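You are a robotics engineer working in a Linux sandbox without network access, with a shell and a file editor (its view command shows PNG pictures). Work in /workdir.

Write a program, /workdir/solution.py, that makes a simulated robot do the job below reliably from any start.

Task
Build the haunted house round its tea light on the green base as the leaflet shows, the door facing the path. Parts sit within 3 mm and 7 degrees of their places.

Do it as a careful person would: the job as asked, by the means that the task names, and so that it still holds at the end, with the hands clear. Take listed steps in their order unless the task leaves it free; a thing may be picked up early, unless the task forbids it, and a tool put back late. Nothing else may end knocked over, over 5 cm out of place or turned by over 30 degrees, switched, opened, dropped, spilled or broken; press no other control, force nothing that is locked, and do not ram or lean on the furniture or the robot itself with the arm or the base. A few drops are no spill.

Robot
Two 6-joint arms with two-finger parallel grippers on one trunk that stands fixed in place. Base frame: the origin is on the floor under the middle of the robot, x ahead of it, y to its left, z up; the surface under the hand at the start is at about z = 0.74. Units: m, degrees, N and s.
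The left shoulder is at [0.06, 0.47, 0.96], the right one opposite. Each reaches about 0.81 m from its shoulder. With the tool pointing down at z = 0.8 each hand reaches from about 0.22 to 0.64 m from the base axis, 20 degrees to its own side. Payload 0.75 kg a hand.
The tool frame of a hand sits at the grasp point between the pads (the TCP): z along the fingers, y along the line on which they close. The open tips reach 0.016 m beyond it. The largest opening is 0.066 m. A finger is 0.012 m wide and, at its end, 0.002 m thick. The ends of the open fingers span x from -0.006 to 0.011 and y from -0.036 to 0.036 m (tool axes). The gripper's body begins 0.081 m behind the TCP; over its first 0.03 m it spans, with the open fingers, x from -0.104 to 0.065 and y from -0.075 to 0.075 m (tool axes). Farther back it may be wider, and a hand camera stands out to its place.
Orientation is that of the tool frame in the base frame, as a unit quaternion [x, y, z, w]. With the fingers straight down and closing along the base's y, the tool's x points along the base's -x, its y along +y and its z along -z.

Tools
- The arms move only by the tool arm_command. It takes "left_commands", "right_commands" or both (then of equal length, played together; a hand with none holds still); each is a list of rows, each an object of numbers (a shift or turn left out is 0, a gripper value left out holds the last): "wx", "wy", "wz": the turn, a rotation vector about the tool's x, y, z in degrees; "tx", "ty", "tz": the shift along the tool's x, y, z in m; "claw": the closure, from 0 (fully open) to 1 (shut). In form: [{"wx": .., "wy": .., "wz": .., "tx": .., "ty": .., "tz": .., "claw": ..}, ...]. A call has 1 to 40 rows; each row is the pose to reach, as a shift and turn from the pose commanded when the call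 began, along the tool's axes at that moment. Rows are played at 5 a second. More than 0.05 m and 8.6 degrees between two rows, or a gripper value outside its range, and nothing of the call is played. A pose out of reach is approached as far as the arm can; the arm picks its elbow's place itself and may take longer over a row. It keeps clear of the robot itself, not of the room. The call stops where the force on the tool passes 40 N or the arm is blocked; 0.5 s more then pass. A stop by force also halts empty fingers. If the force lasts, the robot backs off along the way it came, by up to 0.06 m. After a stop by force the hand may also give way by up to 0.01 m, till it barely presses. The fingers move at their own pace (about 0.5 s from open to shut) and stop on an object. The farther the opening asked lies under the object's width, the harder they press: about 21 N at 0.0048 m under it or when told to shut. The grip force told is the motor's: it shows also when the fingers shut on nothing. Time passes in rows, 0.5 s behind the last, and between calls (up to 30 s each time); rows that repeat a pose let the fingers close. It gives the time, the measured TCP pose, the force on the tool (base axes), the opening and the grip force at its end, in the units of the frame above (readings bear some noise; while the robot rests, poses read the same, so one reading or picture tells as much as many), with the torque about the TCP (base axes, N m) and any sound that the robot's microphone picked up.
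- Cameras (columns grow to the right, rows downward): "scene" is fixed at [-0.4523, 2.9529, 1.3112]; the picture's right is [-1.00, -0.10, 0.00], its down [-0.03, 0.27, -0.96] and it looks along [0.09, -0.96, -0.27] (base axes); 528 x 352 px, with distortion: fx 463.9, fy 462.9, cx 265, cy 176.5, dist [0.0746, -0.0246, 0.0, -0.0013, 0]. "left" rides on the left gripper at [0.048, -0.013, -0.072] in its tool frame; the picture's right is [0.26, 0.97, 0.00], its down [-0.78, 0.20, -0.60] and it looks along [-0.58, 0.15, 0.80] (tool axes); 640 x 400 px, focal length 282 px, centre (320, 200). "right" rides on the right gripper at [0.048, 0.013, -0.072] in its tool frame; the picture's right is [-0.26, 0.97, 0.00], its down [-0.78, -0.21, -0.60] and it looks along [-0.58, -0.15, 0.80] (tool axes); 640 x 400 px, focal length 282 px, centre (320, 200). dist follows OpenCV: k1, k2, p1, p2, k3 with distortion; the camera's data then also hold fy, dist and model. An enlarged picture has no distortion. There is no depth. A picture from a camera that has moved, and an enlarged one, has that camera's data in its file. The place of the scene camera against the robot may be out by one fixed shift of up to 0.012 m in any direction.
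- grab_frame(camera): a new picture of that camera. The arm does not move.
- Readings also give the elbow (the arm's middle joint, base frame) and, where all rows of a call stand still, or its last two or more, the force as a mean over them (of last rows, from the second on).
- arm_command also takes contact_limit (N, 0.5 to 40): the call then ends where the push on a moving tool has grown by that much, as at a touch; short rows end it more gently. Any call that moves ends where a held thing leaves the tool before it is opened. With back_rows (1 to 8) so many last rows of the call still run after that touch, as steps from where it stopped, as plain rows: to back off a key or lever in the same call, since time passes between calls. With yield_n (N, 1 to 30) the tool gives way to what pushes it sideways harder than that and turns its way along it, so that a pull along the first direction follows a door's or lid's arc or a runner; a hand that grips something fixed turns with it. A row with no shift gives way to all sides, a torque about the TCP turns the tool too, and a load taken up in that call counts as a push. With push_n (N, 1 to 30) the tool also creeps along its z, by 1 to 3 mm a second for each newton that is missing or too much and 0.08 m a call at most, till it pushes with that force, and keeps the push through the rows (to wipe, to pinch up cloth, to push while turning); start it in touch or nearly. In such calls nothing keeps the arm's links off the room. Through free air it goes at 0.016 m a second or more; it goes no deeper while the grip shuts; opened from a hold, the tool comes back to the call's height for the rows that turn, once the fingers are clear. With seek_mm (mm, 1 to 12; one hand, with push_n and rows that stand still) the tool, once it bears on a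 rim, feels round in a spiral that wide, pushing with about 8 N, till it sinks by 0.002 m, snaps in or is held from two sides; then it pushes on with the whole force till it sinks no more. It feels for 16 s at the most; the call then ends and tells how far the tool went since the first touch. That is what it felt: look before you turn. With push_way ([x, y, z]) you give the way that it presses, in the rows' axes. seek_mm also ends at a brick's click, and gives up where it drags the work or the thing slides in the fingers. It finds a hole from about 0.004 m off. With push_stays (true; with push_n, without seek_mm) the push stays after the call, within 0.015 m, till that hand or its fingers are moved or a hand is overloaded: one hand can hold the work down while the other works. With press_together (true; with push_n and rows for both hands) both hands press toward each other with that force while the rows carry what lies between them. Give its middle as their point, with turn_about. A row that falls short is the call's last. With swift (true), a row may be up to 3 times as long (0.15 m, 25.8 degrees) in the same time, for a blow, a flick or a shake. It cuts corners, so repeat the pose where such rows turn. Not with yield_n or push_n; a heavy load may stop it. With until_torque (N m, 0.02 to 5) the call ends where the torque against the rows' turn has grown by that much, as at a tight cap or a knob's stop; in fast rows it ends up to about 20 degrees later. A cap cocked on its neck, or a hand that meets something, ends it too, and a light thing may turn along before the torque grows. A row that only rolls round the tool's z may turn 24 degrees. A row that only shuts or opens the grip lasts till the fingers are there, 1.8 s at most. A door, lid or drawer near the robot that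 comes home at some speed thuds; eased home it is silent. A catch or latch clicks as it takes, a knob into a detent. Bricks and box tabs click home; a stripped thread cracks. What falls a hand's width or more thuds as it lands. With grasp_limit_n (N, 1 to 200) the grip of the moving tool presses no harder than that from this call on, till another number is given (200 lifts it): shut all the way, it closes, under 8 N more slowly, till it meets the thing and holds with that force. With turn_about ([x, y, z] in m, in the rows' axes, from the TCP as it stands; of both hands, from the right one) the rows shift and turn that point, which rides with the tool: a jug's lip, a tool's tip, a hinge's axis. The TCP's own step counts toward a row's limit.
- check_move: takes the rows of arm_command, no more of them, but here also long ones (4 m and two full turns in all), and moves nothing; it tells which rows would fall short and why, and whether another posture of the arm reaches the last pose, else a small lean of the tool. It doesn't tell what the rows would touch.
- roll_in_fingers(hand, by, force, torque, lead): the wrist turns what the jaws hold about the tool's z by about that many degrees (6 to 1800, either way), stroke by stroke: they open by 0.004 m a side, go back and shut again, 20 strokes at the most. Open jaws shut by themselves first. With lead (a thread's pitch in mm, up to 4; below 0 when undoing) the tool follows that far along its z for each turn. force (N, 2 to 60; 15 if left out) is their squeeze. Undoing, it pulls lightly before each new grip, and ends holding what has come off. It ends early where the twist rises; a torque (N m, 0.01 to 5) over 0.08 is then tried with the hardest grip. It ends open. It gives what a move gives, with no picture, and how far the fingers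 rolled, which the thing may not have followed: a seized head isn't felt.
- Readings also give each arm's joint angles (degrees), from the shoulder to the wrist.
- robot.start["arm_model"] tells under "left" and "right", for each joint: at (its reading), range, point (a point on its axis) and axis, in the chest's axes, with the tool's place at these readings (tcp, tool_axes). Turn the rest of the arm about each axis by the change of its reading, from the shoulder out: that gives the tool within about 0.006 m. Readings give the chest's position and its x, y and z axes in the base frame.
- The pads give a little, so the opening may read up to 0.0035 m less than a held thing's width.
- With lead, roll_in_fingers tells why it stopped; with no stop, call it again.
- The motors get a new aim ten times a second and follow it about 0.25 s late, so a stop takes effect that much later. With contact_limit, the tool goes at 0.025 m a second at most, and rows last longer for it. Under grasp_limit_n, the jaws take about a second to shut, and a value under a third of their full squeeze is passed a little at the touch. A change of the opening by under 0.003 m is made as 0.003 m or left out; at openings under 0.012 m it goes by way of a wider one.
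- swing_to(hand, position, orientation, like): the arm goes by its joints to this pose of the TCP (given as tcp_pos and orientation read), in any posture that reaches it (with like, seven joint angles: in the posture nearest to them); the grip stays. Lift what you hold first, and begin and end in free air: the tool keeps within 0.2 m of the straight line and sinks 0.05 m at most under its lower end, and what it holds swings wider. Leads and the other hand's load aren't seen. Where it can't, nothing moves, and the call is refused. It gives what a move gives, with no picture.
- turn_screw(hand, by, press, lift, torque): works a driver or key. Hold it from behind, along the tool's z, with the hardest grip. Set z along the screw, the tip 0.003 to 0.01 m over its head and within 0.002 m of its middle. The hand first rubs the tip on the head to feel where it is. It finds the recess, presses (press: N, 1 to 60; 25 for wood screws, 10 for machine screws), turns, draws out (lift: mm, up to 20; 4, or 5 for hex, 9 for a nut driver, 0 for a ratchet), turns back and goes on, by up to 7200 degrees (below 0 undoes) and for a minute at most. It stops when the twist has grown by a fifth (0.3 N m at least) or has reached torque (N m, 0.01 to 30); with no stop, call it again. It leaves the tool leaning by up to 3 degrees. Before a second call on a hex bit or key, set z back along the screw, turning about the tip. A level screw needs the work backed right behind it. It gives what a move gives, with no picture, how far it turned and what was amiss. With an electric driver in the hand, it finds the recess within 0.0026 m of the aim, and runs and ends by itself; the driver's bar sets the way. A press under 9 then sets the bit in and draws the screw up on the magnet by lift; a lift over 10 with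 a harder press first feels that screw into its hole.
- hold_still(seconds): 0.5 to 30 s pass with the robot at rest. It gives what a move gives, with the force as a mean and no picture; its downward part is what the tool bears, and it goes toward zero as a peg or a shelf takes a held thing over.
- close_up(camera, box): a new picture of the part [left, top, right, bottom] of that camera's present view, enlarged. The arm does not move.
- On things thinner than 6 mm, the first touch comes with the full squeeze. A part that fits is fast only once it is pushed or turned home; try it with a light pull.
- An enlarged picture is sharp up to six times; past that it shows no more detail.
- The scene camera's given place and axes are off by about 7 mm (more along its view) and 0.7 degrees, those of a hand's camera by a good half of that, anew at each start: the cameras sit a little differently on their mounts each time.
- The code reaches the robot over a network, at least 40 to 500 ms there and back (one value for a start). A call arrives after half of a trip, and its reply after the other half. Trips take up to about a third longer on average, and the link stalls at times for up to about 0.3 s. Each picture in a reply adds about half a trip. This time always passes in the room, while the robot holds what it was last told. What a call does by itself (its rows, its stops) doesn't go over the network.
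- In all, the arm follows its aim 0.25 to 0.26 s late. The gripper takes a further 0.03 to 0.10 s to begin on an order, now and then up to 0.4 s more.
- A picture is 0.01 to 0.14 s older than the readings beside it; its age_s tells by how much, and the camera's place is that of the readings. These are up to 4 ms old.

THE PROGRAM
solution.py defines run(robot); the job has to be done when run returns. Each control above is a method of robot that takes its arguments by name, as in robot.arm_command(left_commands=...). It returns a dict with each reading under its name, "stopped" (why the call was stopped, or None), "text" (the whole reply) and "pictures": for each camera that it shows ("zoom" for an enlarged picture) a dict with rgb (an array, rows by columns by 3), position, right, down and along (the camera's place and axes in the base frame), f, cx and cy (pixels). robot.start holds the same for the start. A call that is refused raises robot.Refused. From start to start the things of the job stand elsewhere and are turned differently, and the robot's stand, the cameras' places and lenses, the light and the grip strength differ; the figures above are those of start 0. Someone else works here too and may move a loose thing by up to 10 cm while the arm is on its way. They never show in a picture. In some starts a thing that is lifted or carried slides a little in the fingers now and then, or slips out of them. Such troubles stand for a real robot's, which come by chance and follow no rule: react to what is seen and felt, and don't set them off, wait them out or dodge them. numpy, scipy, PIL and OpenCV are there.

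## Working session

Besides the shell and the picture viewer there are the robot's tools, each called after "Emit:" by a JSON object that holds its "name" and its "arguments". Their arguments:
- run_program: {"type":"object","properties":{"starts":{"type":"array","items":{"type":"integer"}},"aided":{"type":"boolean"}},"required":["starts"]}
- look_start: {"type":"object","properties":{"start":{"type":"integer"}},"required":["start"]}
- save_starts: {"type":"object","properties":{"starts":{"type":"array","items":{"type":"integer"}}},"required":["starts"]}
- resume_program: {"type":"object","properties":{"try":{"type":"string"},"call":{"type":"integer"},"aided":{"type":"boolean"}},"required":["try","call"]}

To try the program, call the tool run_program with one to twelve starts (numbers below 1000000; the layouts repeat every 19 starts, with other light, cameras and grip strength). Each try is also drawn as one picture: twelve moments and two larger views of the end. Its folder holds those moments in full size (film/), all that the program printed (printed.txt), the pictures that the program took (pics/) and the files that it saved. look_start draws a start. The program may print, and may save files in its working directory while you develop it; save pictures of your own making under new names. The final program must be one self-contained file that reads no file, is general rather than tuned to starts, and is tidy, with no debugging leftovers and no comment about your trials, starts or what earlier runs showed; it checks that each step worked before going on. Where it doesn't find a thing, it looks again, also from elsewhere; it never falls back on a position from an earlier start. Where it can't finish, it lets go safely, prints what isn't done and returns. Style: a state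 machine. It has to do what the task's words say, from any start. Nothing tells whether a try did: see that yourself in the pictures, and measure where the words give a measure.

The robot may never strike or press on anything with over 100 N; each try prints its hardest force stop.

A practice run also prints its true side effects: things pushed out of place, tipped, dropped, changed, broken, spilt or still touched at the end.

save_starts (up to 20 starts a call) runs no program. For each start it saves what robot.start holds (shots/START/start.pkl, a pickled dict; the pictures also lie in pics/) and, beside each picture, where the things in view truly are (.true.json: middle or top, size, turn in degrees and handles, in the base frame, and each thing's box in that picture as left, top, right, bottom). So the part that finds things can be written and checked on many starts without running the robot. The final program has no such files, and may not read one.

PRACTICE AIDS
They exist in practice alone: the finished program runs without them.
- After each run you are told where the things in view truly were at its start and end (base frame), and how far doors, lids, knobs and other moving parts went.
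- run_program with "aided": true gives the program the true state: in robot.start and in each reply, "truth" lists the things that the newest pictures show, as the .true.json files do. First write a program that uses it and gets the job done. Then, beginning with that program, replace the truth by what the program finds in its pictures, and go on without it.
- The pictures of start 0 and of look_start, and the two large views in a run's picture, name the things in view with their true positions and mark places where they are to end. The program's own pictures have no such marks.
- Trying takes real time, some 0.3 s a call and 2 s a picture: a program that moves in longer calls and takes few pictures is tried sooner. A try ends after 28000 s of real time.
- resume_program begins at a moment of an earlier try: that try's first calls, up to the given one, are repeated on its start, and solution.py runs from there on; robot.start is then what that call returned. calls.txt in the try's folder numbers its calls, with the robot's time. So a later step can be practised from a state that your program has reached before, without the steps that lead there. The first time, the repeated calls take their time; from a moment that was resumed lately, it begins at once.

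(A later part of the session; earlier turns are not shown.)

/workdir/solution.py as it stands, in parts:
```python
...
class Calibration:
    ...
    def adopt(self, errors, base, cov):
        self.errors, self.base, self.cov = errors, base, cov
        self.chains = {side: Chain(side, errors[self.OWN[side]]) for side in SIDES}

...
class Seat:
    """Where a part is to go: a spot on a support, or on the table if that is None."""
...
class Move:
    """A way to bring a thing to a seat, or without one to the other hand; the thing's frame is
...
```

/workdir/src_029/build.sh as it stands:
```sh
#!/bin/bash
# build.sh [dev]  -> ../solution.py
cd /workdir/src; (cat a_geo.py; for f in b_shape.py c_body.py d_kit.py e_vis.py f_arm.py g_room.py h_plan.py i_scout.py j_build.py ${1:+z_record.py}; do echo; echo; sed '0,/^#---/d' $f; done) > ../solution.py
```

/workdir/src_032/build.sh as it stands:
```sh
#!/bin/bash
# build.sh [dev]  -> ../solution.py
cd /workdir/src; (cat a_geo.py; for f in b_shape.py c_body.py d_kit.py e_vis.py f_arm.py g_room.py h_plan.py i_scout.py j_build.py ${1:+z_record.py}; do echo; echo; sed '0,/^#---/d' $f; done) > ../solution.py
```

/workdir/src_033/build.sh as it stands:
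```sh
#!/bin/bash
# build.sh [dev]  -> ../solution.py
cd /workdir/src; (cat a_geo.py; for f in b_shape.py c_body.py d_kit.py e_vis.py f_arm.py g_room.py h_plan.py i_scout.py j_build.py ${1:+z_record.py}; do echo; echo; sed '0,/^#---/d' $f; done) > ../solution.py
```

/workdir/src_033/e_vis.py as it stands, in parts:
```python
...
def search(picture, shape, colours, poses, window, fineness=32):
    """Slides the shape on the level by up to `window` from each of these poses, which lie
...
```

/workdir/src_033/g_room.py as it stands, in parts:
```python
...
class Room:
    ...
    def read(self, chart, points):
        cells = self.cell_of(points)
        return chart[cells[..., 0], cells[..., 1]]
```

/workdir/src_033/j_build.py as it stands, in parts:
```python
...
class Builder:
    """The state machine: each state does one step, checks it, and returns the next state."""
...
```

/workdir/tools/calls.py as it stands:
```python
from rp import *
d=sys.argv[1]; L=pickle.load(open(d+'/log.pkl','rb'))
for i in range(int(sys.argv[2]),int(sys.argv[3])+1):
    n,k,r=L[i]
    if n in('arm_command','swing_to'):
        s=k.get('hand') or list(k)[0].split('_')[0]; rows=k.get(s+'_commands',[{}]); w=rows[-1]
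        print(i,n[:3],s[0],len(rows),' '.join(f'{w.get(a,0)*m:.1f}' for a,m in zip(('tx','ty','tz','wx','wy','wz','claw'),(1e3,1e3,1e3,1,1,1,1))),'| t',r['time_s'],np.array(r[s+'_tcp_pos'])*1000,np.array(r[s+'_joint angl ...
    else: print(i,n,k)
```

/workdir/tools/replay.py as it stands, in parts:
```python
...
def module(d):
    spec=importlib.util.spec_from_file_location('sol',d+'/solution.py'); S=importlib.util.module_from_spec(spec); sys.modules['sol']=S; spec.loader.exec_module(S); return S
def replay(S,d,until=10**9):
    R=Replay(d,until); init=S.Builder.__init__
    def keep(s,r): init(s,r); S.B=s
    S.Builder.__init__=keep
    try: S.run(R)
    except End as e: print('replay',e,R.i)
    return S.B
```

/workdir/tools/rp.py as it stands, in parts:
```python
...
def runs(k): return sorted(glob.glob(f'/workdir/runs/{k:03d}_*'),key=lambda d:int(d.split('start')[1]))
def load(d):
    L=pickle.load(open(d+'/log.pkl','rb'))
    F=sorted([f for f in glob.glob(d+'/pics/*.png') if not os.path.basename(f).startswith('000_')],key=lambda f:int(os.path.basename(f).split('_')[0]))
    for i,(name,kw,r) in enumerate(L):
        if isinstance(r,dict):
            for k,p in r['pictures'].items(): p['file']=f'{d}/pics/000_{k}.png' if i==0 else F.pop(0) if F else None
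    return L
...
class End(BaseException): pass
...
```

View /workdir/pics/a.png

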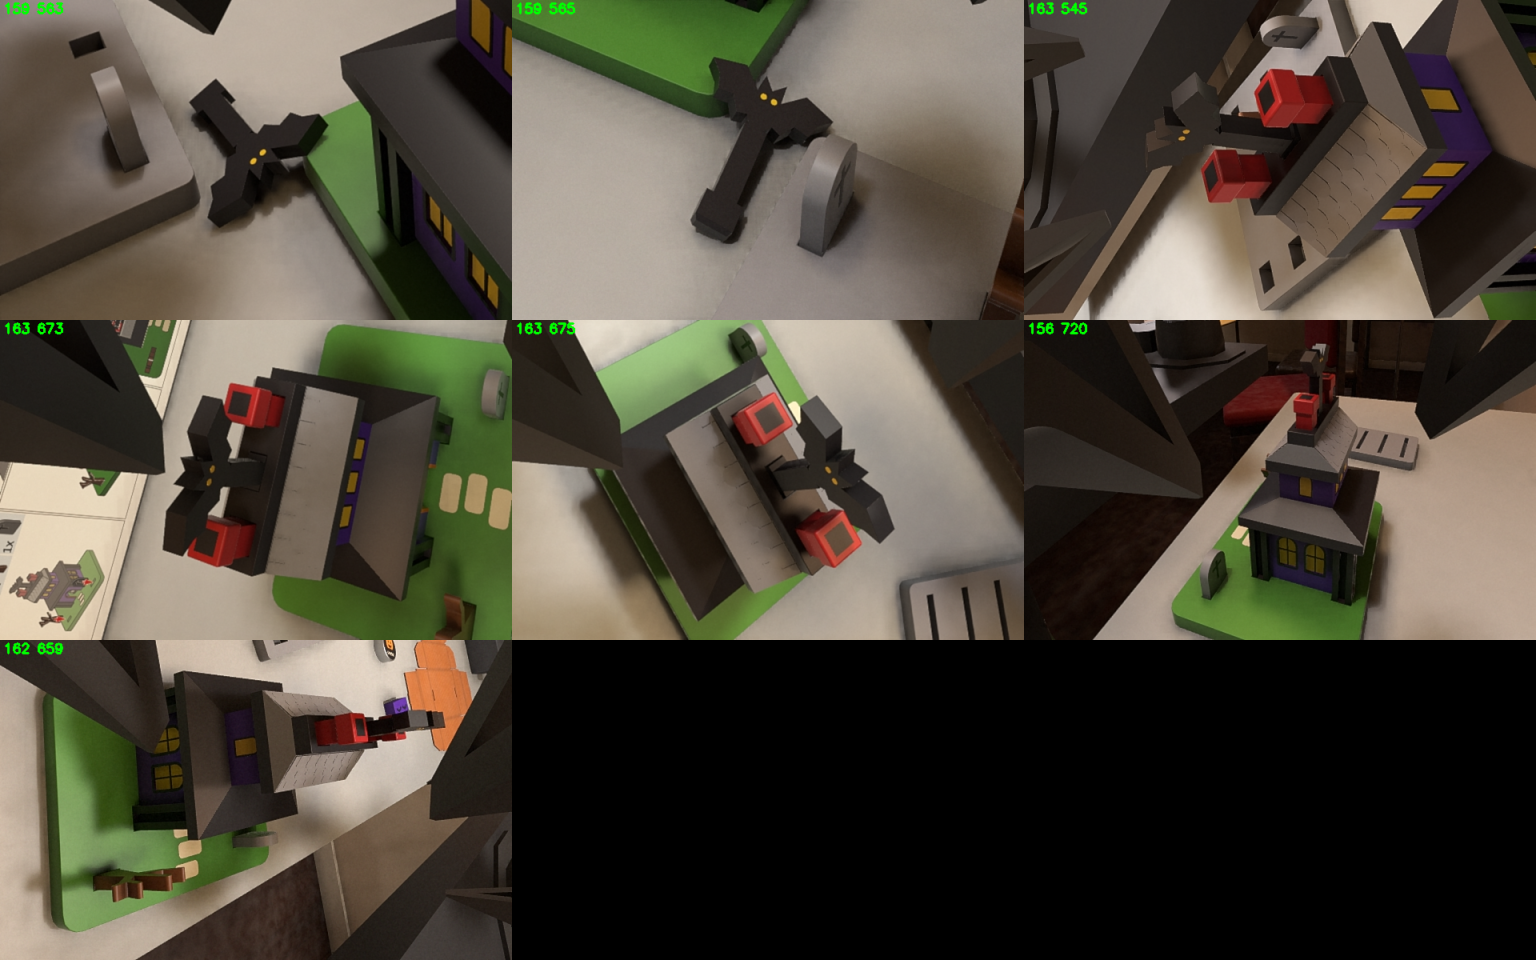

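```bash
cd /workdir/tools; cat > t46.py <<'E'
"""t46.py runs...: what the check after each release measured"""
import glob,re,sys,numpy as np,collections
S=collections.defaultdict(list)
for run in sys.argv[1:]:
  for d in sorted(glob.glob(f'../runs/{int(run):03d}_*')):
    try: T=open(d+'/trace.txt').read().split('\n')
    except: continue
    chk=False; last=None
    for l in T:
        if '== approach' in l: ap=l
        if '==' in l:
            if chk and last: S[last[0]].append((d[8:],*last[1:],re.search(r'(left|right) cost \S+ tilt \d+',ap).group(0)))
            chk='== check' in l; last=None
        m=re.search(r'fit ([a-z ]+): s(\S+) n\d+ d\[(.*?)\]\[(.*?)\]',l)
        if chk and m: last=(m[1],float(m[2]),np.array(m[3].split(),float),np.array(m[4].split(),float))
for k,v in S.items():
    lean=np.array([np.hypot(*x[3][:2]) for x in v]); print(k,len(v),'lean pct',np.percentile(lean,[50,75,90,100]).round(1))
    for x,a in zip(v,lean):
        if a>2.8: print('     ',*x)
E
python t46.py 28 29 32 33; cat dump.py ds.py fallen.py
```

```text
tea light 57 lean pct [0.4 0.6 0.9 1.6]
base 46 lean pct [0.  0.1 0.2 0.2]
post 190 lean pct [0.2 0.4 0.6 1.5]
window wall 148 lean pct [0.4 0.8 1.4 3.7]
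      028_start112 0.73 [-2.6  3.4 -0. ] [3.1 0.2 0.3] left cost 0.45 tilt 40
      028_start113 0.65 [ 0.5  3.3 -0.3] [ 3.5 -0.4 -0. ] left cost 0.05 tilt 20
      029_start131 0.73 [-0.1  3.8 -0.2] [ 3.7 -0.1  0.2] left cost 0.16 tilt 20
      029_start142 0.79 [ 0.4  4.  -0.1] [ 3.5 -0.2 -0.2] left cost 0.00 tilt 0
door wall 47 lean pct [0.3 0.5 0.6 0.9]
upper storey 47 lean pct [0.2 0.3 0.3 1.7]
roof 49 lean pct [0.1 0.3 0.5 0.8]
chimney 100 lean pct [0.4 0.6 0.8 2.3]
bat 45 lean pct [0.3 0.4 0.8 5.5]
      032_start145 0.86 [0.1 0.5 0. ] [ 3.6 -0.1 -0.1] right cost 0.14 tilt 30
      033_start163 0.83 [-0.2  0.9  0.2] [5.5 0.1 0. ] right cost 0.67 tilt 30
tree 45 lean pct [0.6 1.4 1.7 2.7]
gravestone 45 lean pct [0.4 0.6 0.9 1.9]
"""dump.py run start until: all pictures of a run with the room's state at the time -> data/run_start.pkl"""
from replay import *
import sys
run,n=int(sys.argv[1]),int(sys.argv[2]); until=int(sys.argv[3]) if len(sys.argv)>3 else 10**9
d=f'../runs/{run:03d}_start{n}'; S=module(d); out=[]; plain=S.Scout.look; match=S.Scout.match; M=[]
def look(s,arm,*a,**k):
    p=plain(s,arm,*a,**k); r=s.room; o=r.other(arm); i=len(S._REC.log)-1
    out.append(dict(call=i,side=arm.side,q=p.q,rgb=p.rgb,f=p.f,centre=p.centre,white=p.white,opening=arm.opening,errors=arm.calibration.errors,
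      oq=o.q,oopening=o.opening,things=[(t.kind.name,t.lost,None if t.place is None else t.place,r.things.index(t.parent) if t.parent in r.things else getattr(t.parent,'side',None)) for t in r.things]))
    return p
def mt(s,p,t,at,rests,w,*a):
    f=match(s,p,t,at,rests,w,*a)
    if w==.02: M.append((len(S._REC.log)-1,t.kind.name,at,f.pose,f.share))
    return f
S.Scout.look=look; S.Scout.match=mt
replay(S,d,until); os.makedirs('data',exist_ok=True); pickle.dump((out,M),open(f'data/{run}_{n}.pkl','wb'))
"""rebuild pictures and rooms from dump.py's data with the current source"""
from rp import *
import j_build as M
from j_build import *
def data(run,n): return pickle.load(open(f'/workdir/tools/data/{run}_{n}.pkl','rb'))
def scene(e,errors=None):
    class R: start=pickle.load(open('/workdir/shots/0/start.pkl','rb')); Refused=KeyError
    b=Builder(R); room=b.room; b.calibration.adopt(e['errors'] if errors is None else errors,None,None); arms={a.side:a for a in room.arms}
    a=arms[e['side']]; o=room.other(a); a.q,a.opening,o.q,o.opening=e['q'],e['opening'],e['oq'],e['oopening']
    for t,(name,lost,place,parent) in zip(room.things,e['things']):
        t.lost,t.place,t.parent=lost,place,(None if parent is None else arms[parent] if isinstance(parent,str) else room.things[parent])
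        t.seat=next((s for s in room.slots+sum(room.steps,[]) if s.support is t.parent and s.kind is t.kind and norm((s.spot-t.place)[:3,3])<0.004),None)
    p=Picture(dict(rgb=e['rgb'],f=e['f'],cx=e['centre'][0]+.5,cy=e['centre'][1]+.5),a.side,a.q,a.pose,a.chain.mount,finger_shape(a.opening),e['white']); p.call=e['call']
    return b,p.among([o,room.deck])
"""planning only: fallen.py [k=kindprefix] [s=seed] layouts: each part falls somewhere on its way; can it be brought home?"""
from sim import *
import j_build as J
from j_build import *
from scipy.optimize import minimize
OPT=dict(a.split('=') for a in sys.argv[1:] if '=' in a); SEED=int(OPT.get('s',0))
def fall(room,thing,a,c,rng):
    k=thing.kind; low=[r for r in k.rests if apply(r,k.shape.corners)[:,2].max()<.02] if k in (POST,BAT,TREE,STONE,WALL,DOOR) else k.rests
    B=k.balls[k.balls[:,3]<2*MM,:3]; B=np.r_[B,k.shape.filling(5*MM)] if k not in(STOREY,ROOF) else np.r_[B,k.balls[:,:3]]; com=k.shape.filling(k.shape.radius/12).mean(0); bodies=room.solids([thing])
    for _ in range(50):
        at=a+(c-a)*rng.random()+rng.normal(0,.025,3); at[2]=TABLE; r=k.rests[0] if k in (STOREY,ROOF,LIGHT) and rng.random()<.4 else low[rng.integers(len(low))]
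        T=frame(rz(rng.random()*6.3),at)@r; near=[b for b in bodies if norm(apply(b.pose,b.shape.middle)-at)<b.shape.radius+k.shape.radius+.02]
        pen=lambda T:np.maximum(-room.gaps(apply(T,B)[:,None],np.zeros(1),near,True,.002),0)
        h=next((h for h in np.arange(0,.021,.001) if pen(raised(T,h)).max()<.3*MM),None)
        if h is None or at[0]<.22: continue
        if h==0: return T
        C=raised(T,h)@shift(com); P=lambda v:shift([0,0,v[0]*MM])@shift(C[:3,3])@frame(Rotation.from_rotvec(np.r_[v[1:],0]*.03).as_matrix()@C[:3,:3])@shift(-com)
        v=minimize(lambda v:v[0]+5*((pen(P(v))/MM)**2).sum(),np.zeros(3),method='Nelder-Mead',options=dict(initial_simplex=np.r_[[np.zeros(3)],-2*np.eye(3)],maxfev=400)).x
        return P(v)
def scenarios(n):
    room=room_of(n); rng=np.random.default_rng(n+100*SEED); cache=f'data/fall_{n}_{SEED}.pkl'; falls=pickle.load(open(cache,'rb')) if os.path.exists(cache) else {}
    class R: start=pickle.load(open(f'/workdir/shots/{n}/start.pkl','rb')); Refused=KeyError
    def travel(s,route,pace=.04,opening=None): s.q=np.array(route[-1])
    def grip(s,o): s.width=o or b.move.width; s.opening=s.width
    def to(s,tip,goal,*a): s.q=s.chain.joints(shift(goal-apply(s.pose,tip))@s.pose); return 0
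    Arm.travel,Arm.grip,Arm.home_in,Arm.lower,Arm.relax=travel,grip,to,to,lambda s:0
    Scout.look=lambda *a:None; Scout.refit=lambda *a:True; Scout.gauge=lambda s,parts,p:[(1,0,1)]*len(parts); Scout.sight=lambda s,*m:(1,1)
    pl=Planner(room); i=0
    for m in pl.arrangement(): do(m)
    while room.steps_left():
        seats=room.steps_left()[0]; m=pl.hardest_move(seats); thing=m.thing if m else room.spare(seats[0].kind)[0]; seat=m.seat if m else seats[0]; k=thing.kind; i+=1
        if i not in falls: falls[i]=fall(room,thing,thing.pose[:3,3].copy(),seat.pose[:3,3],rng); pickle.dump(falls,open(cache,'wb'))
        T=falls[i]
        if T is not None and re.match(OPT.get('k',''),k.name) and int(OPT.get('i',i))==i:
            with room.supposing():
                thing.put(T); b=Builder(R); b.room=room; b.planner=Planner(room); b.scout=Scout(room,b.planner); b.calibration.views=[1]; b.chores=[]; log=[]; t0=time.time()
                for x in room.arms: x.q=aside(x); x.load=None; x.opening=WIDEST
                if 'i' in OPT: pickle.dump((n,i),open('/tmp/sc.pkl','wb')); exec(open(OPT['x']).read(),dict(globals(),**locals()))
                def logged(name):
                    f=getattr(b,name)
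                    def g():
                        m=b.move; log.append(f"{'>' if name=='offer' else m.thing.kind.name[:4]} {m.arm.side[0]}{m.cost:.1f} w{m.width*1000:.0f}{'t'*bool(m.opening-m.width<.006)} {tilt(m.pick):.0f}{'s'*bool(m.seat)}"); return f()
                    setattr(b,name,g)
                logged('approach'); logged('offer'); ch=b.choose
                b.choose=lambda: None if thing not in room.spare(k) else ch()
                b.report=lambda:None; b.setback=lambda reason,st,sb=b.setback:(log.append(str(reason)[-18:]),sb(reason,st))[1]; J.print=lambda *a:None
                b.survey=b.choose; b.run()
                print(n,i,'OK  ' if thing not in room.spare(k) else 'FAIL',k.name,'l%.0f'%(lean_of(T)/DEG),(apply(T,k.shape.middle)*1000).round(),'%.0fs'%(time.time()-t0),'|'.join(log[:7]),flush=True)
            for x in room.arms: x.load=None; x.opening=WIDEST
        thing.settle(seat)
for n in [int(a) for a in sys.argv[1:] if '=' not in a]: scenarios(n)
```

```bash
cd /workdir/tools; ls; python calls.py ../runs/033_start163 537 543 | cut -c1-200; grep -A8 "== approach.* bat " ../runs/032_start145/trace.txt | tail -1 | cut -c1-200;  grep -A16 "== approach.* bat " ../runs/032_start145/trace.txt | grep "lower\|release" | cut -c1-300; cat replay.py; diff <(sed -n '/^def run/,$p' ../runs/030_start138/solution.py | tail -30) <(tail -30 ../solution.py) | cut -c1-200 | head -40
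```

```text
armsim.py
arr.py
cal19.pkl
calls.py
calres.py
cover.py
data
dry.py
ds.py
dump.py
ends.py
fallen.py
fits.py
fs.py
ins.py
lag2.py
lag3.py
lag4.py
lag5.py
lag6.py
lag7.py
lag8.py
lagv.py
pic.py
plot.py
probes.py
radial.py
replay.py
rp.py
show.py
sim.py
t1.py
t10.py
t11.py
t12.py
t13.py
t14.py
t15.py
t16.py
t17.py
t18.py
t19.py
t2.py
t20.py
t21.py
t22.py
t23.py
t24.py
t25.py
t26.py
t27.py
t28.py
t29.py
t3.py
t30.py
t31.py
t32.py
t33.py
t34.py
t35.py
t36.py
t37.py
t4.py
t40.py
t41.py
t42.py
t43.py
t44.py
t45.py
t46.py
t5.py
t6.py
t7.py
t8.py
t9.py
v19.pkl
v19top.pkl
537 arm r 1 -0.5 -0.4 0.3 0.0 0.0 0.0 0.0 | t 956.9 [398.6  35.7 958. ] [ 50.   36.3  61.1  22.6  58.9 136.9] F [2.2 2.5 0.9] w 0.0075 33.1  
538 arm r 2 -6.7 2.0 9.7 0.0 0.0 0.0 0.0 | t 957.9 [398.9  36.3 952.4] [ 50.   36.3  62.3  23.1  57.4 135.9] F [1.2 1.4 1. ] w 0.0075 32.8  
539 arm r 1 0.2 -0.5 0.0 0.0 0.0 0.0 0.0 | t 958.7 [398.8  36.2 952.1] [ 50.   36.3  62.4  23.1  57.3 135.9] F [0.9 2.  1.4] w 0.0075 32.7  
540 arm r 1 -0.3 -0.4 0.2 0.0 0.0 0.0 0.0 | t 959.5 [398.8  36.2 950.8] [ 50.   36.3  62.6  23.2  57.1 135.9] F [1.6 1.5 2.2] w 0.0075 33.1  
541 arm r 1 0.0 0.0 0.0 0.0 0.0 0.0 0.7 | t 960.5 [398.7  36.2 950.6] [ 50.   36.3  62.6  23.2  57.  135.9] F [1.5 1.6 1.6] w 0.0195 0.1  
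542 arm r 8 36.2 -1.9 -59.6 -1.0 1.3 -0.7 0.0 | t 962.7 [398.4  35.  996.4] [ 49.9  35.5  55.2  21.4  65.2 139.4] F [ 0.   0.4 -1.9] w 0.0195 0.0  
543 arm r 1 0.0 0.0 0.0 0.0 0.0 0.0 0.0 | t 963.9 [398.5  35.1 997.2] [ 49.9  35.4  55.1  21.4  65.3 139.4] F [ 0.   0.4 -2.4] w 0.066 0.0  
 524    fit bat: s0.82 n164 d[-0.2 -1.6 0.1][-1.2 0.4 0.2]
 535    lower e10 left 0.2 n10 [0.7 0.7 5.0]-0.9 [0.5 1.1 4.9]1.2 [-0.3 -0.7 2.4]0.1 [-0.2 0.3 1.5]0.7 [-0.2 0.4 1.4]-0.1 [-0.3 -0.1 -0.8]1.5 [0.0 0.2 -1.2]0.3 [-0.1 0.1 -1.4]1.8 [-0.3 -0.1 -3.2]1.2 [0.4 0.4 -9.8]1.1
 535 == release t=1008 cpu=172
"""replay(d, until) with the run's own solution.py; returns the module"""
from rp import *
import importlib.util
def module(d):
    spec=importlib.util.spec_from_file_location('sol',d+'/solution.py'); S=importlib.util.module_from_spec(spec); sys.modules['sol']=S; spec.loader.exec_module(S); return S
def replay(S,d,until=10**9):
    R=Replay(d,until); init=S.Builder.__init__
    def keep(s,r): init(s,r); S.B=s
    S.Builder.__init__=keep
    try: S.run(R)
    except End as e: print('replay',e,R.i)
    return S.B
0a1,20
> def _st(k, arm): _STAGE[0] = k; _truth(arm)
> _wrap(Arm, 'lower', lambda s, out, m, *a: _st(2, s), lambda s, *a: _st(1, s))
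> _DROPS = 2
> def _inject(robot):
>     rng = np.random.default_rng(int(abs(robot.start['left_tcp_pos'][0] * 1e4 + robot.start['pictures']['left']['rgb'].mean() * 1e3)))
>     kinds = [POST, WALL, DOOR, CHIMNEY, BAT, TREE, STONE, LIGHT, STOREY, ROOF]
>     due = [kinds[k] for k in rng.permutation(len(kinds))[:_DROPS]]; play = Arm.play
>     def dropping(self, aims, opening=None):
>         if self.load and self.load.kind in due and len(aims) >= 9 and norm((aims[-1] - aims[0])[:2, 3]) > 0.06:
>             due.remove(self.load.kind); k = int(rng.integers(1, min(len(aims), 37) - 2)); part = aims[:k + 3]
>             values = (untwist(inv(self.aim) @ part) / np.r_[1, 1, 1, DEG, DEG, DEG]).round(7).tolist()
>             rows = [dict(zip(('tx', 'ty', 'tz', 'wx', 'wy', 'wz'), v)) for v in values]
>             for row in rows[k:]: row['claw'] = float(np.clip(1 - (self.opening + 0.008) / WIDEST, 0, 1))
>             self.note(self.robot.arm_command(**{self.side + '_commands': rows})); self.aim = part[-1]
>             at = self.chain.tool(self.plain.joints(part[k])) @ self.load.place
>             _note(f'DROPPED {self.load.kind.name} row {k}/{len(aims)} at {_v(at[:3, 3])}'); print('test drop', self.load.kind.name, _v(at[:3, 3], n=0))
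>             opening = self.opening; self.note(self.robot.arm_command(**{self.side + '_commands': [{'claw': 1.0}]})); self.swing(self.q)
>             raise Trouble('dropped')
>         return play(self, aims, opening)
>     Arm.play = dropping
2,12c22,30
<     s=robot.start
<     side='right' if s['right_width']<0.03 else 'left'
<     other='left' if side=='right' else 'right'
<     R=Rotation.from_quat(s[side+'_orientation']).as_matrix()
<     print(side,s[side+'_tcp_pos'],s[side+'_contact_force'],s[side+'_width'])
<     r=robot.arm_command(**{side+'_commands':[{'tx':0.0}]*2},push_n=8,seek_mm=3,push_way=(R.T@[0,0,-1.]).round(4).tolist())
<     print(r['time_s']-s['time_s'],r['stopped'],r[side+'_tcp_pos'],r[side+'_contact_force'],r[side+'_width'])
<     print([l for l in r['text'].split('\n') if not l.startswith(('left_','right_','chest','time_s'))])
<     r=robot.arm_command(**{side+'_commands':[{'tx':0.0}]})
<     print(r[side+'_tcp_pos'],r[side+'_contact_force'],r[side+'_width'])
<     robot.grab_frame(camera=other)
---
>     global _REC, _AIDED
>     _AIDED = 'truth' in robot.start
>     if _DROPS: _inject(robot)
>     _REC = rec = _Recorder(robot)
>     try: _run(rec)
>     except Exception: print(_tb.format_exc()[-900:]); _note(_tb.format_exc())
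```

```bash
cd /workdir/tools; cat rp.py; sed -n 1,62p ../src/z_record.py | cut -c1-260
```

```text
"""offline helpers: recorded runs, overlays"""
import sys,pickle,glob,json,os,cv2,re
sys.path.insert(0,'/workdir/src')
import numpy as np
from PIL import Image
np.set_printoptions(precision=2,suppress=True,linewidth=200)
def rundir(n): return glob.glob(f'/workdir/runs/{n:03d}_*')[0] if isinstance(n,int) else n
def runs(k): return sorted(glob.glob(f'/workdir/runs/{k:03d}_*'),key=lambda d:int(d.split('start')[1]))
def load(d):
    L=pickle.load(open(d+'/log.pkl','rb'))
    F=sorted([f for f in glob.glob(d+'/pics/*.png') if not os.path.basename(f).startswith('000_')],key=lambda f:int(os.path.basename(f).split('_')[0]))
    for i,(name,kw,r) in enumerate(L):
        if isinstance(r,dict):
            for k,p in r['pictures'].items(): p['file']=f'{d}/pics/000_{k}.png' if i==0 else F.pop(0) if F else None
    return L
def withrgb(r):
    r=dict(r); r['pictures']={k:dict(p,rgb=np.array(Image.open(p['file']).convert('RGB'))) for k,p in r['pictures'].items()}; return r
class End(BaseException): pass
class Replay:
    class Refused(Exception): pass
    def __init__(s,d,until=10**9): s.L=load(d); s.start=withrgb(s.L[0][2]); s.i=0; s.until=until
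    def __getattr__(s,name):
        def call(**kw):
            s.i+=1
            if s.i>=len(s.L) or s.i>s.until: raise End('end')
            n,k,r=s.L[s.i]
            if n!=name: raise End(f'diverged at {s.i}: {n} vs {name}')
            if isinstance(r,str): raise s.Refused(r)
            return withrgb(r)
        return call
def pictures(d,M,cal=None):
    """all pictures of a run as M.Picture"""
    R=Replay(d); cal=cal or M.Calibration(); arms={s:M.Arm(R,s,cal) for s in M.SIDES}; out=[]
    for i,(n,kw,r) in enumerate(R.L):
        if not i or isinstance(r,str): continue
        if n in('grab_frame','close_up'):
            a=arms[kw['camera']]; a.opening=a.width
            class One:
                def grab_frame(s,camera): return {'pictures':{camera:list(withrgb(r)['pictures'].values())[0]}}
            a.robot=One(); p=a.picture(); p.call=i; p.zoom=n=='close_up'; out.append(p)
        else:
            for s,a in arms.items():
                if s+'_tcp_pos' in r: a.note(r)
    return out
def sheet(ims,cols,out='/workdir/pics/a.png',sc=1):
    ims=[cv2.resize(i,None,fx=sc,fy=sc,interpolation=cv2.INTER_AREA) if sc!=1 else i for i in ims]
    H=max(i.shape[0] for i in ims);W=max(i.shape[1] for i in ims)
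    S=np.zeros((H*((len(ims)+cols-1)//cols),W*cols,3),np.uint8)
    for k,i in enumerate(ims): S[H*(k//cols):H*(k//cols)+i.shape[0],W*(k%cols):W*(k%cols)+i.shape[1]]=i
    if os.path.exists(out): os.remove(out)
    Image.fromarray(S).save(out)
def overlay(P,items,text='',spacing=3,im=None):
    from a_geo import apply
    im=(P.rgb if im is None else im).copy(); cols=[(255,0,255),(0,255,255),(255,255,0),(255,80,0),(0,120,255)]
    for i,(sh,T) in enumerate(items):
        pts,n,o=P.edge_points(sh,T,spacing)
        for u,v in P.project(apply(T,pts)): im[int(round(v)),int(round(u))]=cols[i%5]
    im=np.ascontiguousarray(im[::-1,::-1]); cv2.putText(im,text,(4,16),0,0.55,(0,255,0),2); return im
def loadpic(f):
    p=json.load(open(f[:-4]+'.json')); p={k:(np.array(v) if isinstance(v,list) else v) for k,v in p.items()}
    p['rgb']=np.array(Image.open(f).convert('RGB')); return p
def pictures0(d,M,cal=None):
    """from the picture files alone (open fingers)"""
    n=int(d.split('start')[1]); st=pickle.load(open(f'/workdir/shots/{n}/start.pkl','rb'))
    class R: start=st
    cal=cal or M.Calibration(); arms={s:M.Arm(R,s,cal) for s in M.SIDES}; out=[]; side='left'
    for f in sorted(glob.glob(d+'/pics/*.png')):
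        i,k=os.path.basename(f)[:-4].split('_')
        if i=='000': continue
        if k!='zoom': side=k
        p=loadpic(f); u,_,vt=np.linalg.svd(np.c_[p['right'],p['down'],p['along']])
        q=M.Chain(side).joints(M.frame(u@vt,p['position']-arms[side].skew)@M.inv(M.MOUNT[side]))
        P=M.Picture(p,side,q,cal.chains[side].tool(q),cal.chains[side].mount,M.finger_shape(0.066),arms[side].white); arms[side].white=P.white; P.call=int(i); P.zoom=k=='zoom'; out.append(P)
    return out
def pics19(n,M):
    cal=M.Calibration(); e,B=pickle.load(open('/workdir/tools/cal19.pkl','rb'))[n]; cal.adopt(e,B,None)
    return pictures0(f'/workdir/runs/019_start{n}',M,cal),cal
def truth(n):
    out=[]
    for f in sorted(glob.glob(f'/workdir/shots/{n%19}/pics/*.true.json')):
        for x in json.load(open(f))['things']:
            if not any(x['name']==y['name'] and x['centre']==y['centre'] for y in out): out.append(x)
    return out
#---
import pickle as _pickle, traceback as _tb, time as _time
_run = run
_T = []
class _Recorder:
    def __init__(self, robot):
        self.robot, self.Refused, self.start = robot, robot.Refused, robot.start
        self.log = [('start', {}, self.strip(robot.start))]
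    def strip(self, r):
        r = dict(r); r['pictures'] = {k: {a: b for a, b in p.items() if a != 'rgb'} for k, p in (r.get('pictures') or {}).items()}
        return r
    def __getattr__(self, name):
        def call(**kw):
            try: r = getattr(self.robot, name)(**kw)
            except self.Refused as e:
                self.log.append((name, kw, str(e))); _note('REFUSED ' + str(e)[:200]); raise
            self.log.append((name, kw, self.strip(r)))
            if r.get('stopped'): _note('STOPPED ' + str(r['stopped'])[:200])
            return r
        return call
def _note(text):
    _T.append(f'{len(_REC.log) - 1:4d} {text}')
def _v(a, k=1000, n=1): return '[' + ' '.join(f'{x * k:.{n}f}' for x in a) + ']'
def _wrap(cls, name, after=None, before=None):
    plain = getattr(cls, name)
    def wrapped(self, *a, **k):
        memo = before(self, *a, **k) if before else None
        out = plain(self, *a, **k)
        if after: after(self, out, memo, *a, **k)
        return out
    setattr(cls, name, wrapped)
def _state(name):
    def before(self):
        m = self.move
        t = next((r['time_s'] for _, _, r in _REC.log[::-1] if isinstance(r, dict) and 'time_s' in r), 0)
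        _note(f'== {name} t={t:.0f} cpu={_time.process_time():.0f}' + (f' {m.thing.kind.name} {m.arm.side} cost {m.cost:.2f} tilt {lean_of((m.seat.pose @ m.grip if m.seat else m.pick) @ frame(DOWN)) / DEG:.0f} w {m.width * 1000:.0f}+{(m.opening - m.width) * 10
    _wrap(Builder, name, before=before)
for _n in 'survey find_base calibrate search choose approach grasp drag carry offer take_over aim insert release check inspect recover give_up let_go park report'.split(): _state(_n)
def _f(fit): 
    d = untwist(inv(fit.expected) @ fit.pose)
    return f's{fit.share:.2f} n{fit.count} d{_v(d[:3])}{_v(d[3:], 1 / DEG)}'
_FIT = Scout.fit
_wrap(Builder, 'setback', before=lambda s, r, st: _note(f'SETBACK {r}'))
_wrap(Scout, 'fit', lambda s, out, m, things, *a: [_note(f'   fit {t.kind.name}: {_f(f)}') for t, f in zip(things, out)])
_wrap(Scout, 'refit', lambda s, out, m, t, p: _note(f'   refit {t.kind.name} {out} {_v(t.pose[:3, 3])} {yaw_of(t.pose) / DEG:.1f} lean {lean_of(t.pose) / DEG:.1f}'))
_wrap(Scout, 'study', lambda s, out, m, c, p: _note(f'   study {p.side} {out}'))
_wrap(Scout, 'slid', lambda s, out, m, *a: _note(f'   slid {_f(out)}'))
_wrap(Scout, 'gauge', lambda s, out, m, parts, p: _note('   gauge ' + ' '.join(f'{int(a)}{int(c)}' for a, b, c in out)))
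_wrap(Scout, 'candidates', lambda s, out, m, t, p: _note(f'   cand {t.kind.name} ' + ' | '.join(f'{_v(f.pose[:3, 3], n=0)} l{lean_of(f.pose) / DEG:.0f} s{f.share:.2f} w{f.worth:.1f} t{f.tint(s.room.whole(t)[1]):.2f}' for f in out[:3])))
_wrap(Scout, 'confirm', lambda s, out, m, t, p: _note(f'   confirm {t.kind.name} {not t.lost} ' + ('' if t.lost else f'{_v(t.pose[:3, 3])} {yaw_of(t.pose) / DEG:.0f} l{lean_of(t.pose) / DEG:.0f}')))
_wrap(Scout, 'match', lambda s, out, m, p, t, at, rests, w, *a: w == 0.03 and _note(f'      match l{lean_of(out.pose) / DEG:.0f} s{out.share:.2f} n{out.count} w{out.worth:.1f} t{out.tint(s.room.whole(t)[1]):.2f}'))
_STEPS = []
_wrap(Arm, 'slide', lambda s, out, m, tip, goal: _STEPS.append((apply(s.pose, tip), s.borne)))
_wrap(Arm, 'home_in', lambda s, out, m, tip, goal, w: _note(f'   homed {_v(apply(s.pose, tip) - goal, n=2)} in {len(_STEPS)}'), lambda *a: _STEPS.clear())
_wrap(Arm, 'lower', lambda s, out, m, tip, goal, e: _note(f'   lower e{e * 1000:.0f} left {out * 1000:.1f} n{len(_STEPS)} ' + ' '.join(f'{_v(p - goal - e * UP)}{f:.1f}' for p, f in _STEPS)), lambda *a: _STEPS.clear())
_wrap(Arm, 'feel', lambda s, out, m: _note('   feel ' + ' '.join(l for l in _REC.log[-2][2]['text'].split('\n') if 'went' in l or 'stopped' in l)))
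_wrap(Planner, 'way', lambda s, out, m, arm, g: not out and _note(f'   no way {arm.side} {_v(arm.q, 1 / DEG, 0)} {_v(g, 1 / DEG, 0)}'))
_wrap(Scout, 'try_seats', lambda s, out, m, t: _note(f'   try_seats {t.kind.name} {not t.lost}'))
_wrap(Planner, 'low_route', lambda s, out, m, *a: not out and _note('   no low route'))
_tumble = tumble
def tumble(pictures, shape, colours, near):
    fits = _tumble(pictures, shape, colours, near); f = max(fits, key=lambda f: f.worth)
```

```bash
cd /workdir/tools; cat > snap.py <<'E'
"""snap.py run start call:state [call:state ...] -> data/snap_run_start_call.pkl (plain data of the Builder as it enters that state)"""
from replay import *
run,n=int(sys.argv[1]),int(sys.argv[2]); want=[(int(a.split(':')[0]),a.split(':')[1]) for a in sys.argv[3:]]
d=f'../runs/{run:03d}_start{n}'; S=module(d)
def dump(b):
    r=b.room; seats=r.slots+sum(r.steps,[]); c=b.calibration; m=b.move
    ref=lambda p: None if p is None else r.things.index(p) if p in r.things else p.side
    seat=lambda s: None if s is None else seats.index(s) if s in seats else s.spot
    return dict(cal=(c.errors,c.base,c.cov,c.views),bare=r.bare,clutter=r.clutter,
        things=[(t.lost,t.place,ref(t.parent),seat(t.seat)) for t in r.things],
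        arms=[{k:getattr(a,k) for k in 'q aim lag skews opening white doubt width borne'.split()} for a in r.arms],
        builder={k:getattr(b,k) for k in 'ready misleading attempts setbacks unsure ending'.split()},
        move=None if m.thing is None else (m.cost,ref(m.arm),ref(m.thing),seat(m.seat),m.turn,m.grip,m.width,m.opening-m.width))
for name in {s for _,s in want}:
    def hook(name=name,plain=getattr(S.Builder,name)):
        def f(b):
            i=len(S._REC.log)-1
            if (i,name) in want:
                want.remove((i,name)); pickle.dump(dict(dump(b),state=name,call=i),open(f'data/snap_{run}_{n}_{i}.pkl','wb')); print('saved',i,name)
                if not want: raise End('done')
            return plain(b)
        return f
    setattr(S.Builder,name,hook())
replay(S,d)
E
cat > ../src/y_restore.py <<'E'
#---
def _restore(b, s):
    r = b.room; seats = r.slots + sum(r.steps, []); arms = {a.side: a for a in r.arms}
    b.calibration.adopt(*s['cal'][:3]); b.calibration.views = s['cal'][3]; r.bare, r.clutter = s['bare'], s['clutter']
    ref = lambda p: None if p is None else arms[p] if isinstance(p, str) else r.things[p]
    seat = lambda k, t: None if k is None else seats[k] if isinstance(k, int) else Seat(t.kind, None, k)
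    for t, (lost, place, parent, k) in zip(r.things, s['things']):
        t.lost, t.place, t.parent, t.seat = lost, place, ref(parent), seat(k, t)
        if isinstance(parent, str): arms[parent].load = t
    for a, v in zip(r.arms, s['arms']): vars(a).update(v)
    vars(b).update(s['builder'])
    if s['move']:
        c, a, t, k, *rest = s['move']; b.move = Move(c, ref(a), ref(t), seat(k, ref(t)), *rest)
    return b
E
cat > sn.py <<'E'
"""offline: the Builder of a snapshot, with the current source"""
from rp import *
import j_build as M
from j_build import *
exec(open('/workdir/src/y_restore.py').read())
def snap(run,n,call):
    class R: start=pickle.load(open('/workdir/shots/0/start.pkl','rb')); Refused=KeyError
    return _restore(Builder(R),pickle.load(open(f'/workdir/tools/data/snap_{run}_{n}_{call}.pkl','rb')))
E
cat > resume.sh <<'E'
#!/bin/bash
# resume.sh run start call -> solution.py that goes on from that snapshot (for resume_program)
cd /workdir/src; ./build.sh dev; cat y_restore.py >> ../solution.py
python - <<F >> ../solution.py
import base64,zlib
print('import base64 as _b64, zlib as _zl')
print('_SNAP = _pickle.loads(_zl.decompress(_b64.b64decode(%r)))' % base64.b64encode(zlib.compress(open('/workdir/tools/data/snap_$1_$2_$3.pkl','rb').read())))
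print('''_DROPS = 0
def _run(robot):
    b = _restore(Builder(robot), _SNAP); survey = b.survey
    def first():
        b.survey = survey
        return getattr(b, _SNAP['state'])
    b.survey = first; b.run()''')
F
E
chmod +x resume.sh; export OMP_NUM_THREADS=1; (time python snap.py 33 159 543:search 567:choose 2>&1 | tail -3) & (python snap.py 33 163 543:check 2>&1 | tail -3); wait
```

```text
Setback: dropped
saved 543 check
replay done 543
saved 543 search
saved 567 choose
replay done 567
real	3m38.549s
user	3m35.220s
sys	0m1.520s
```

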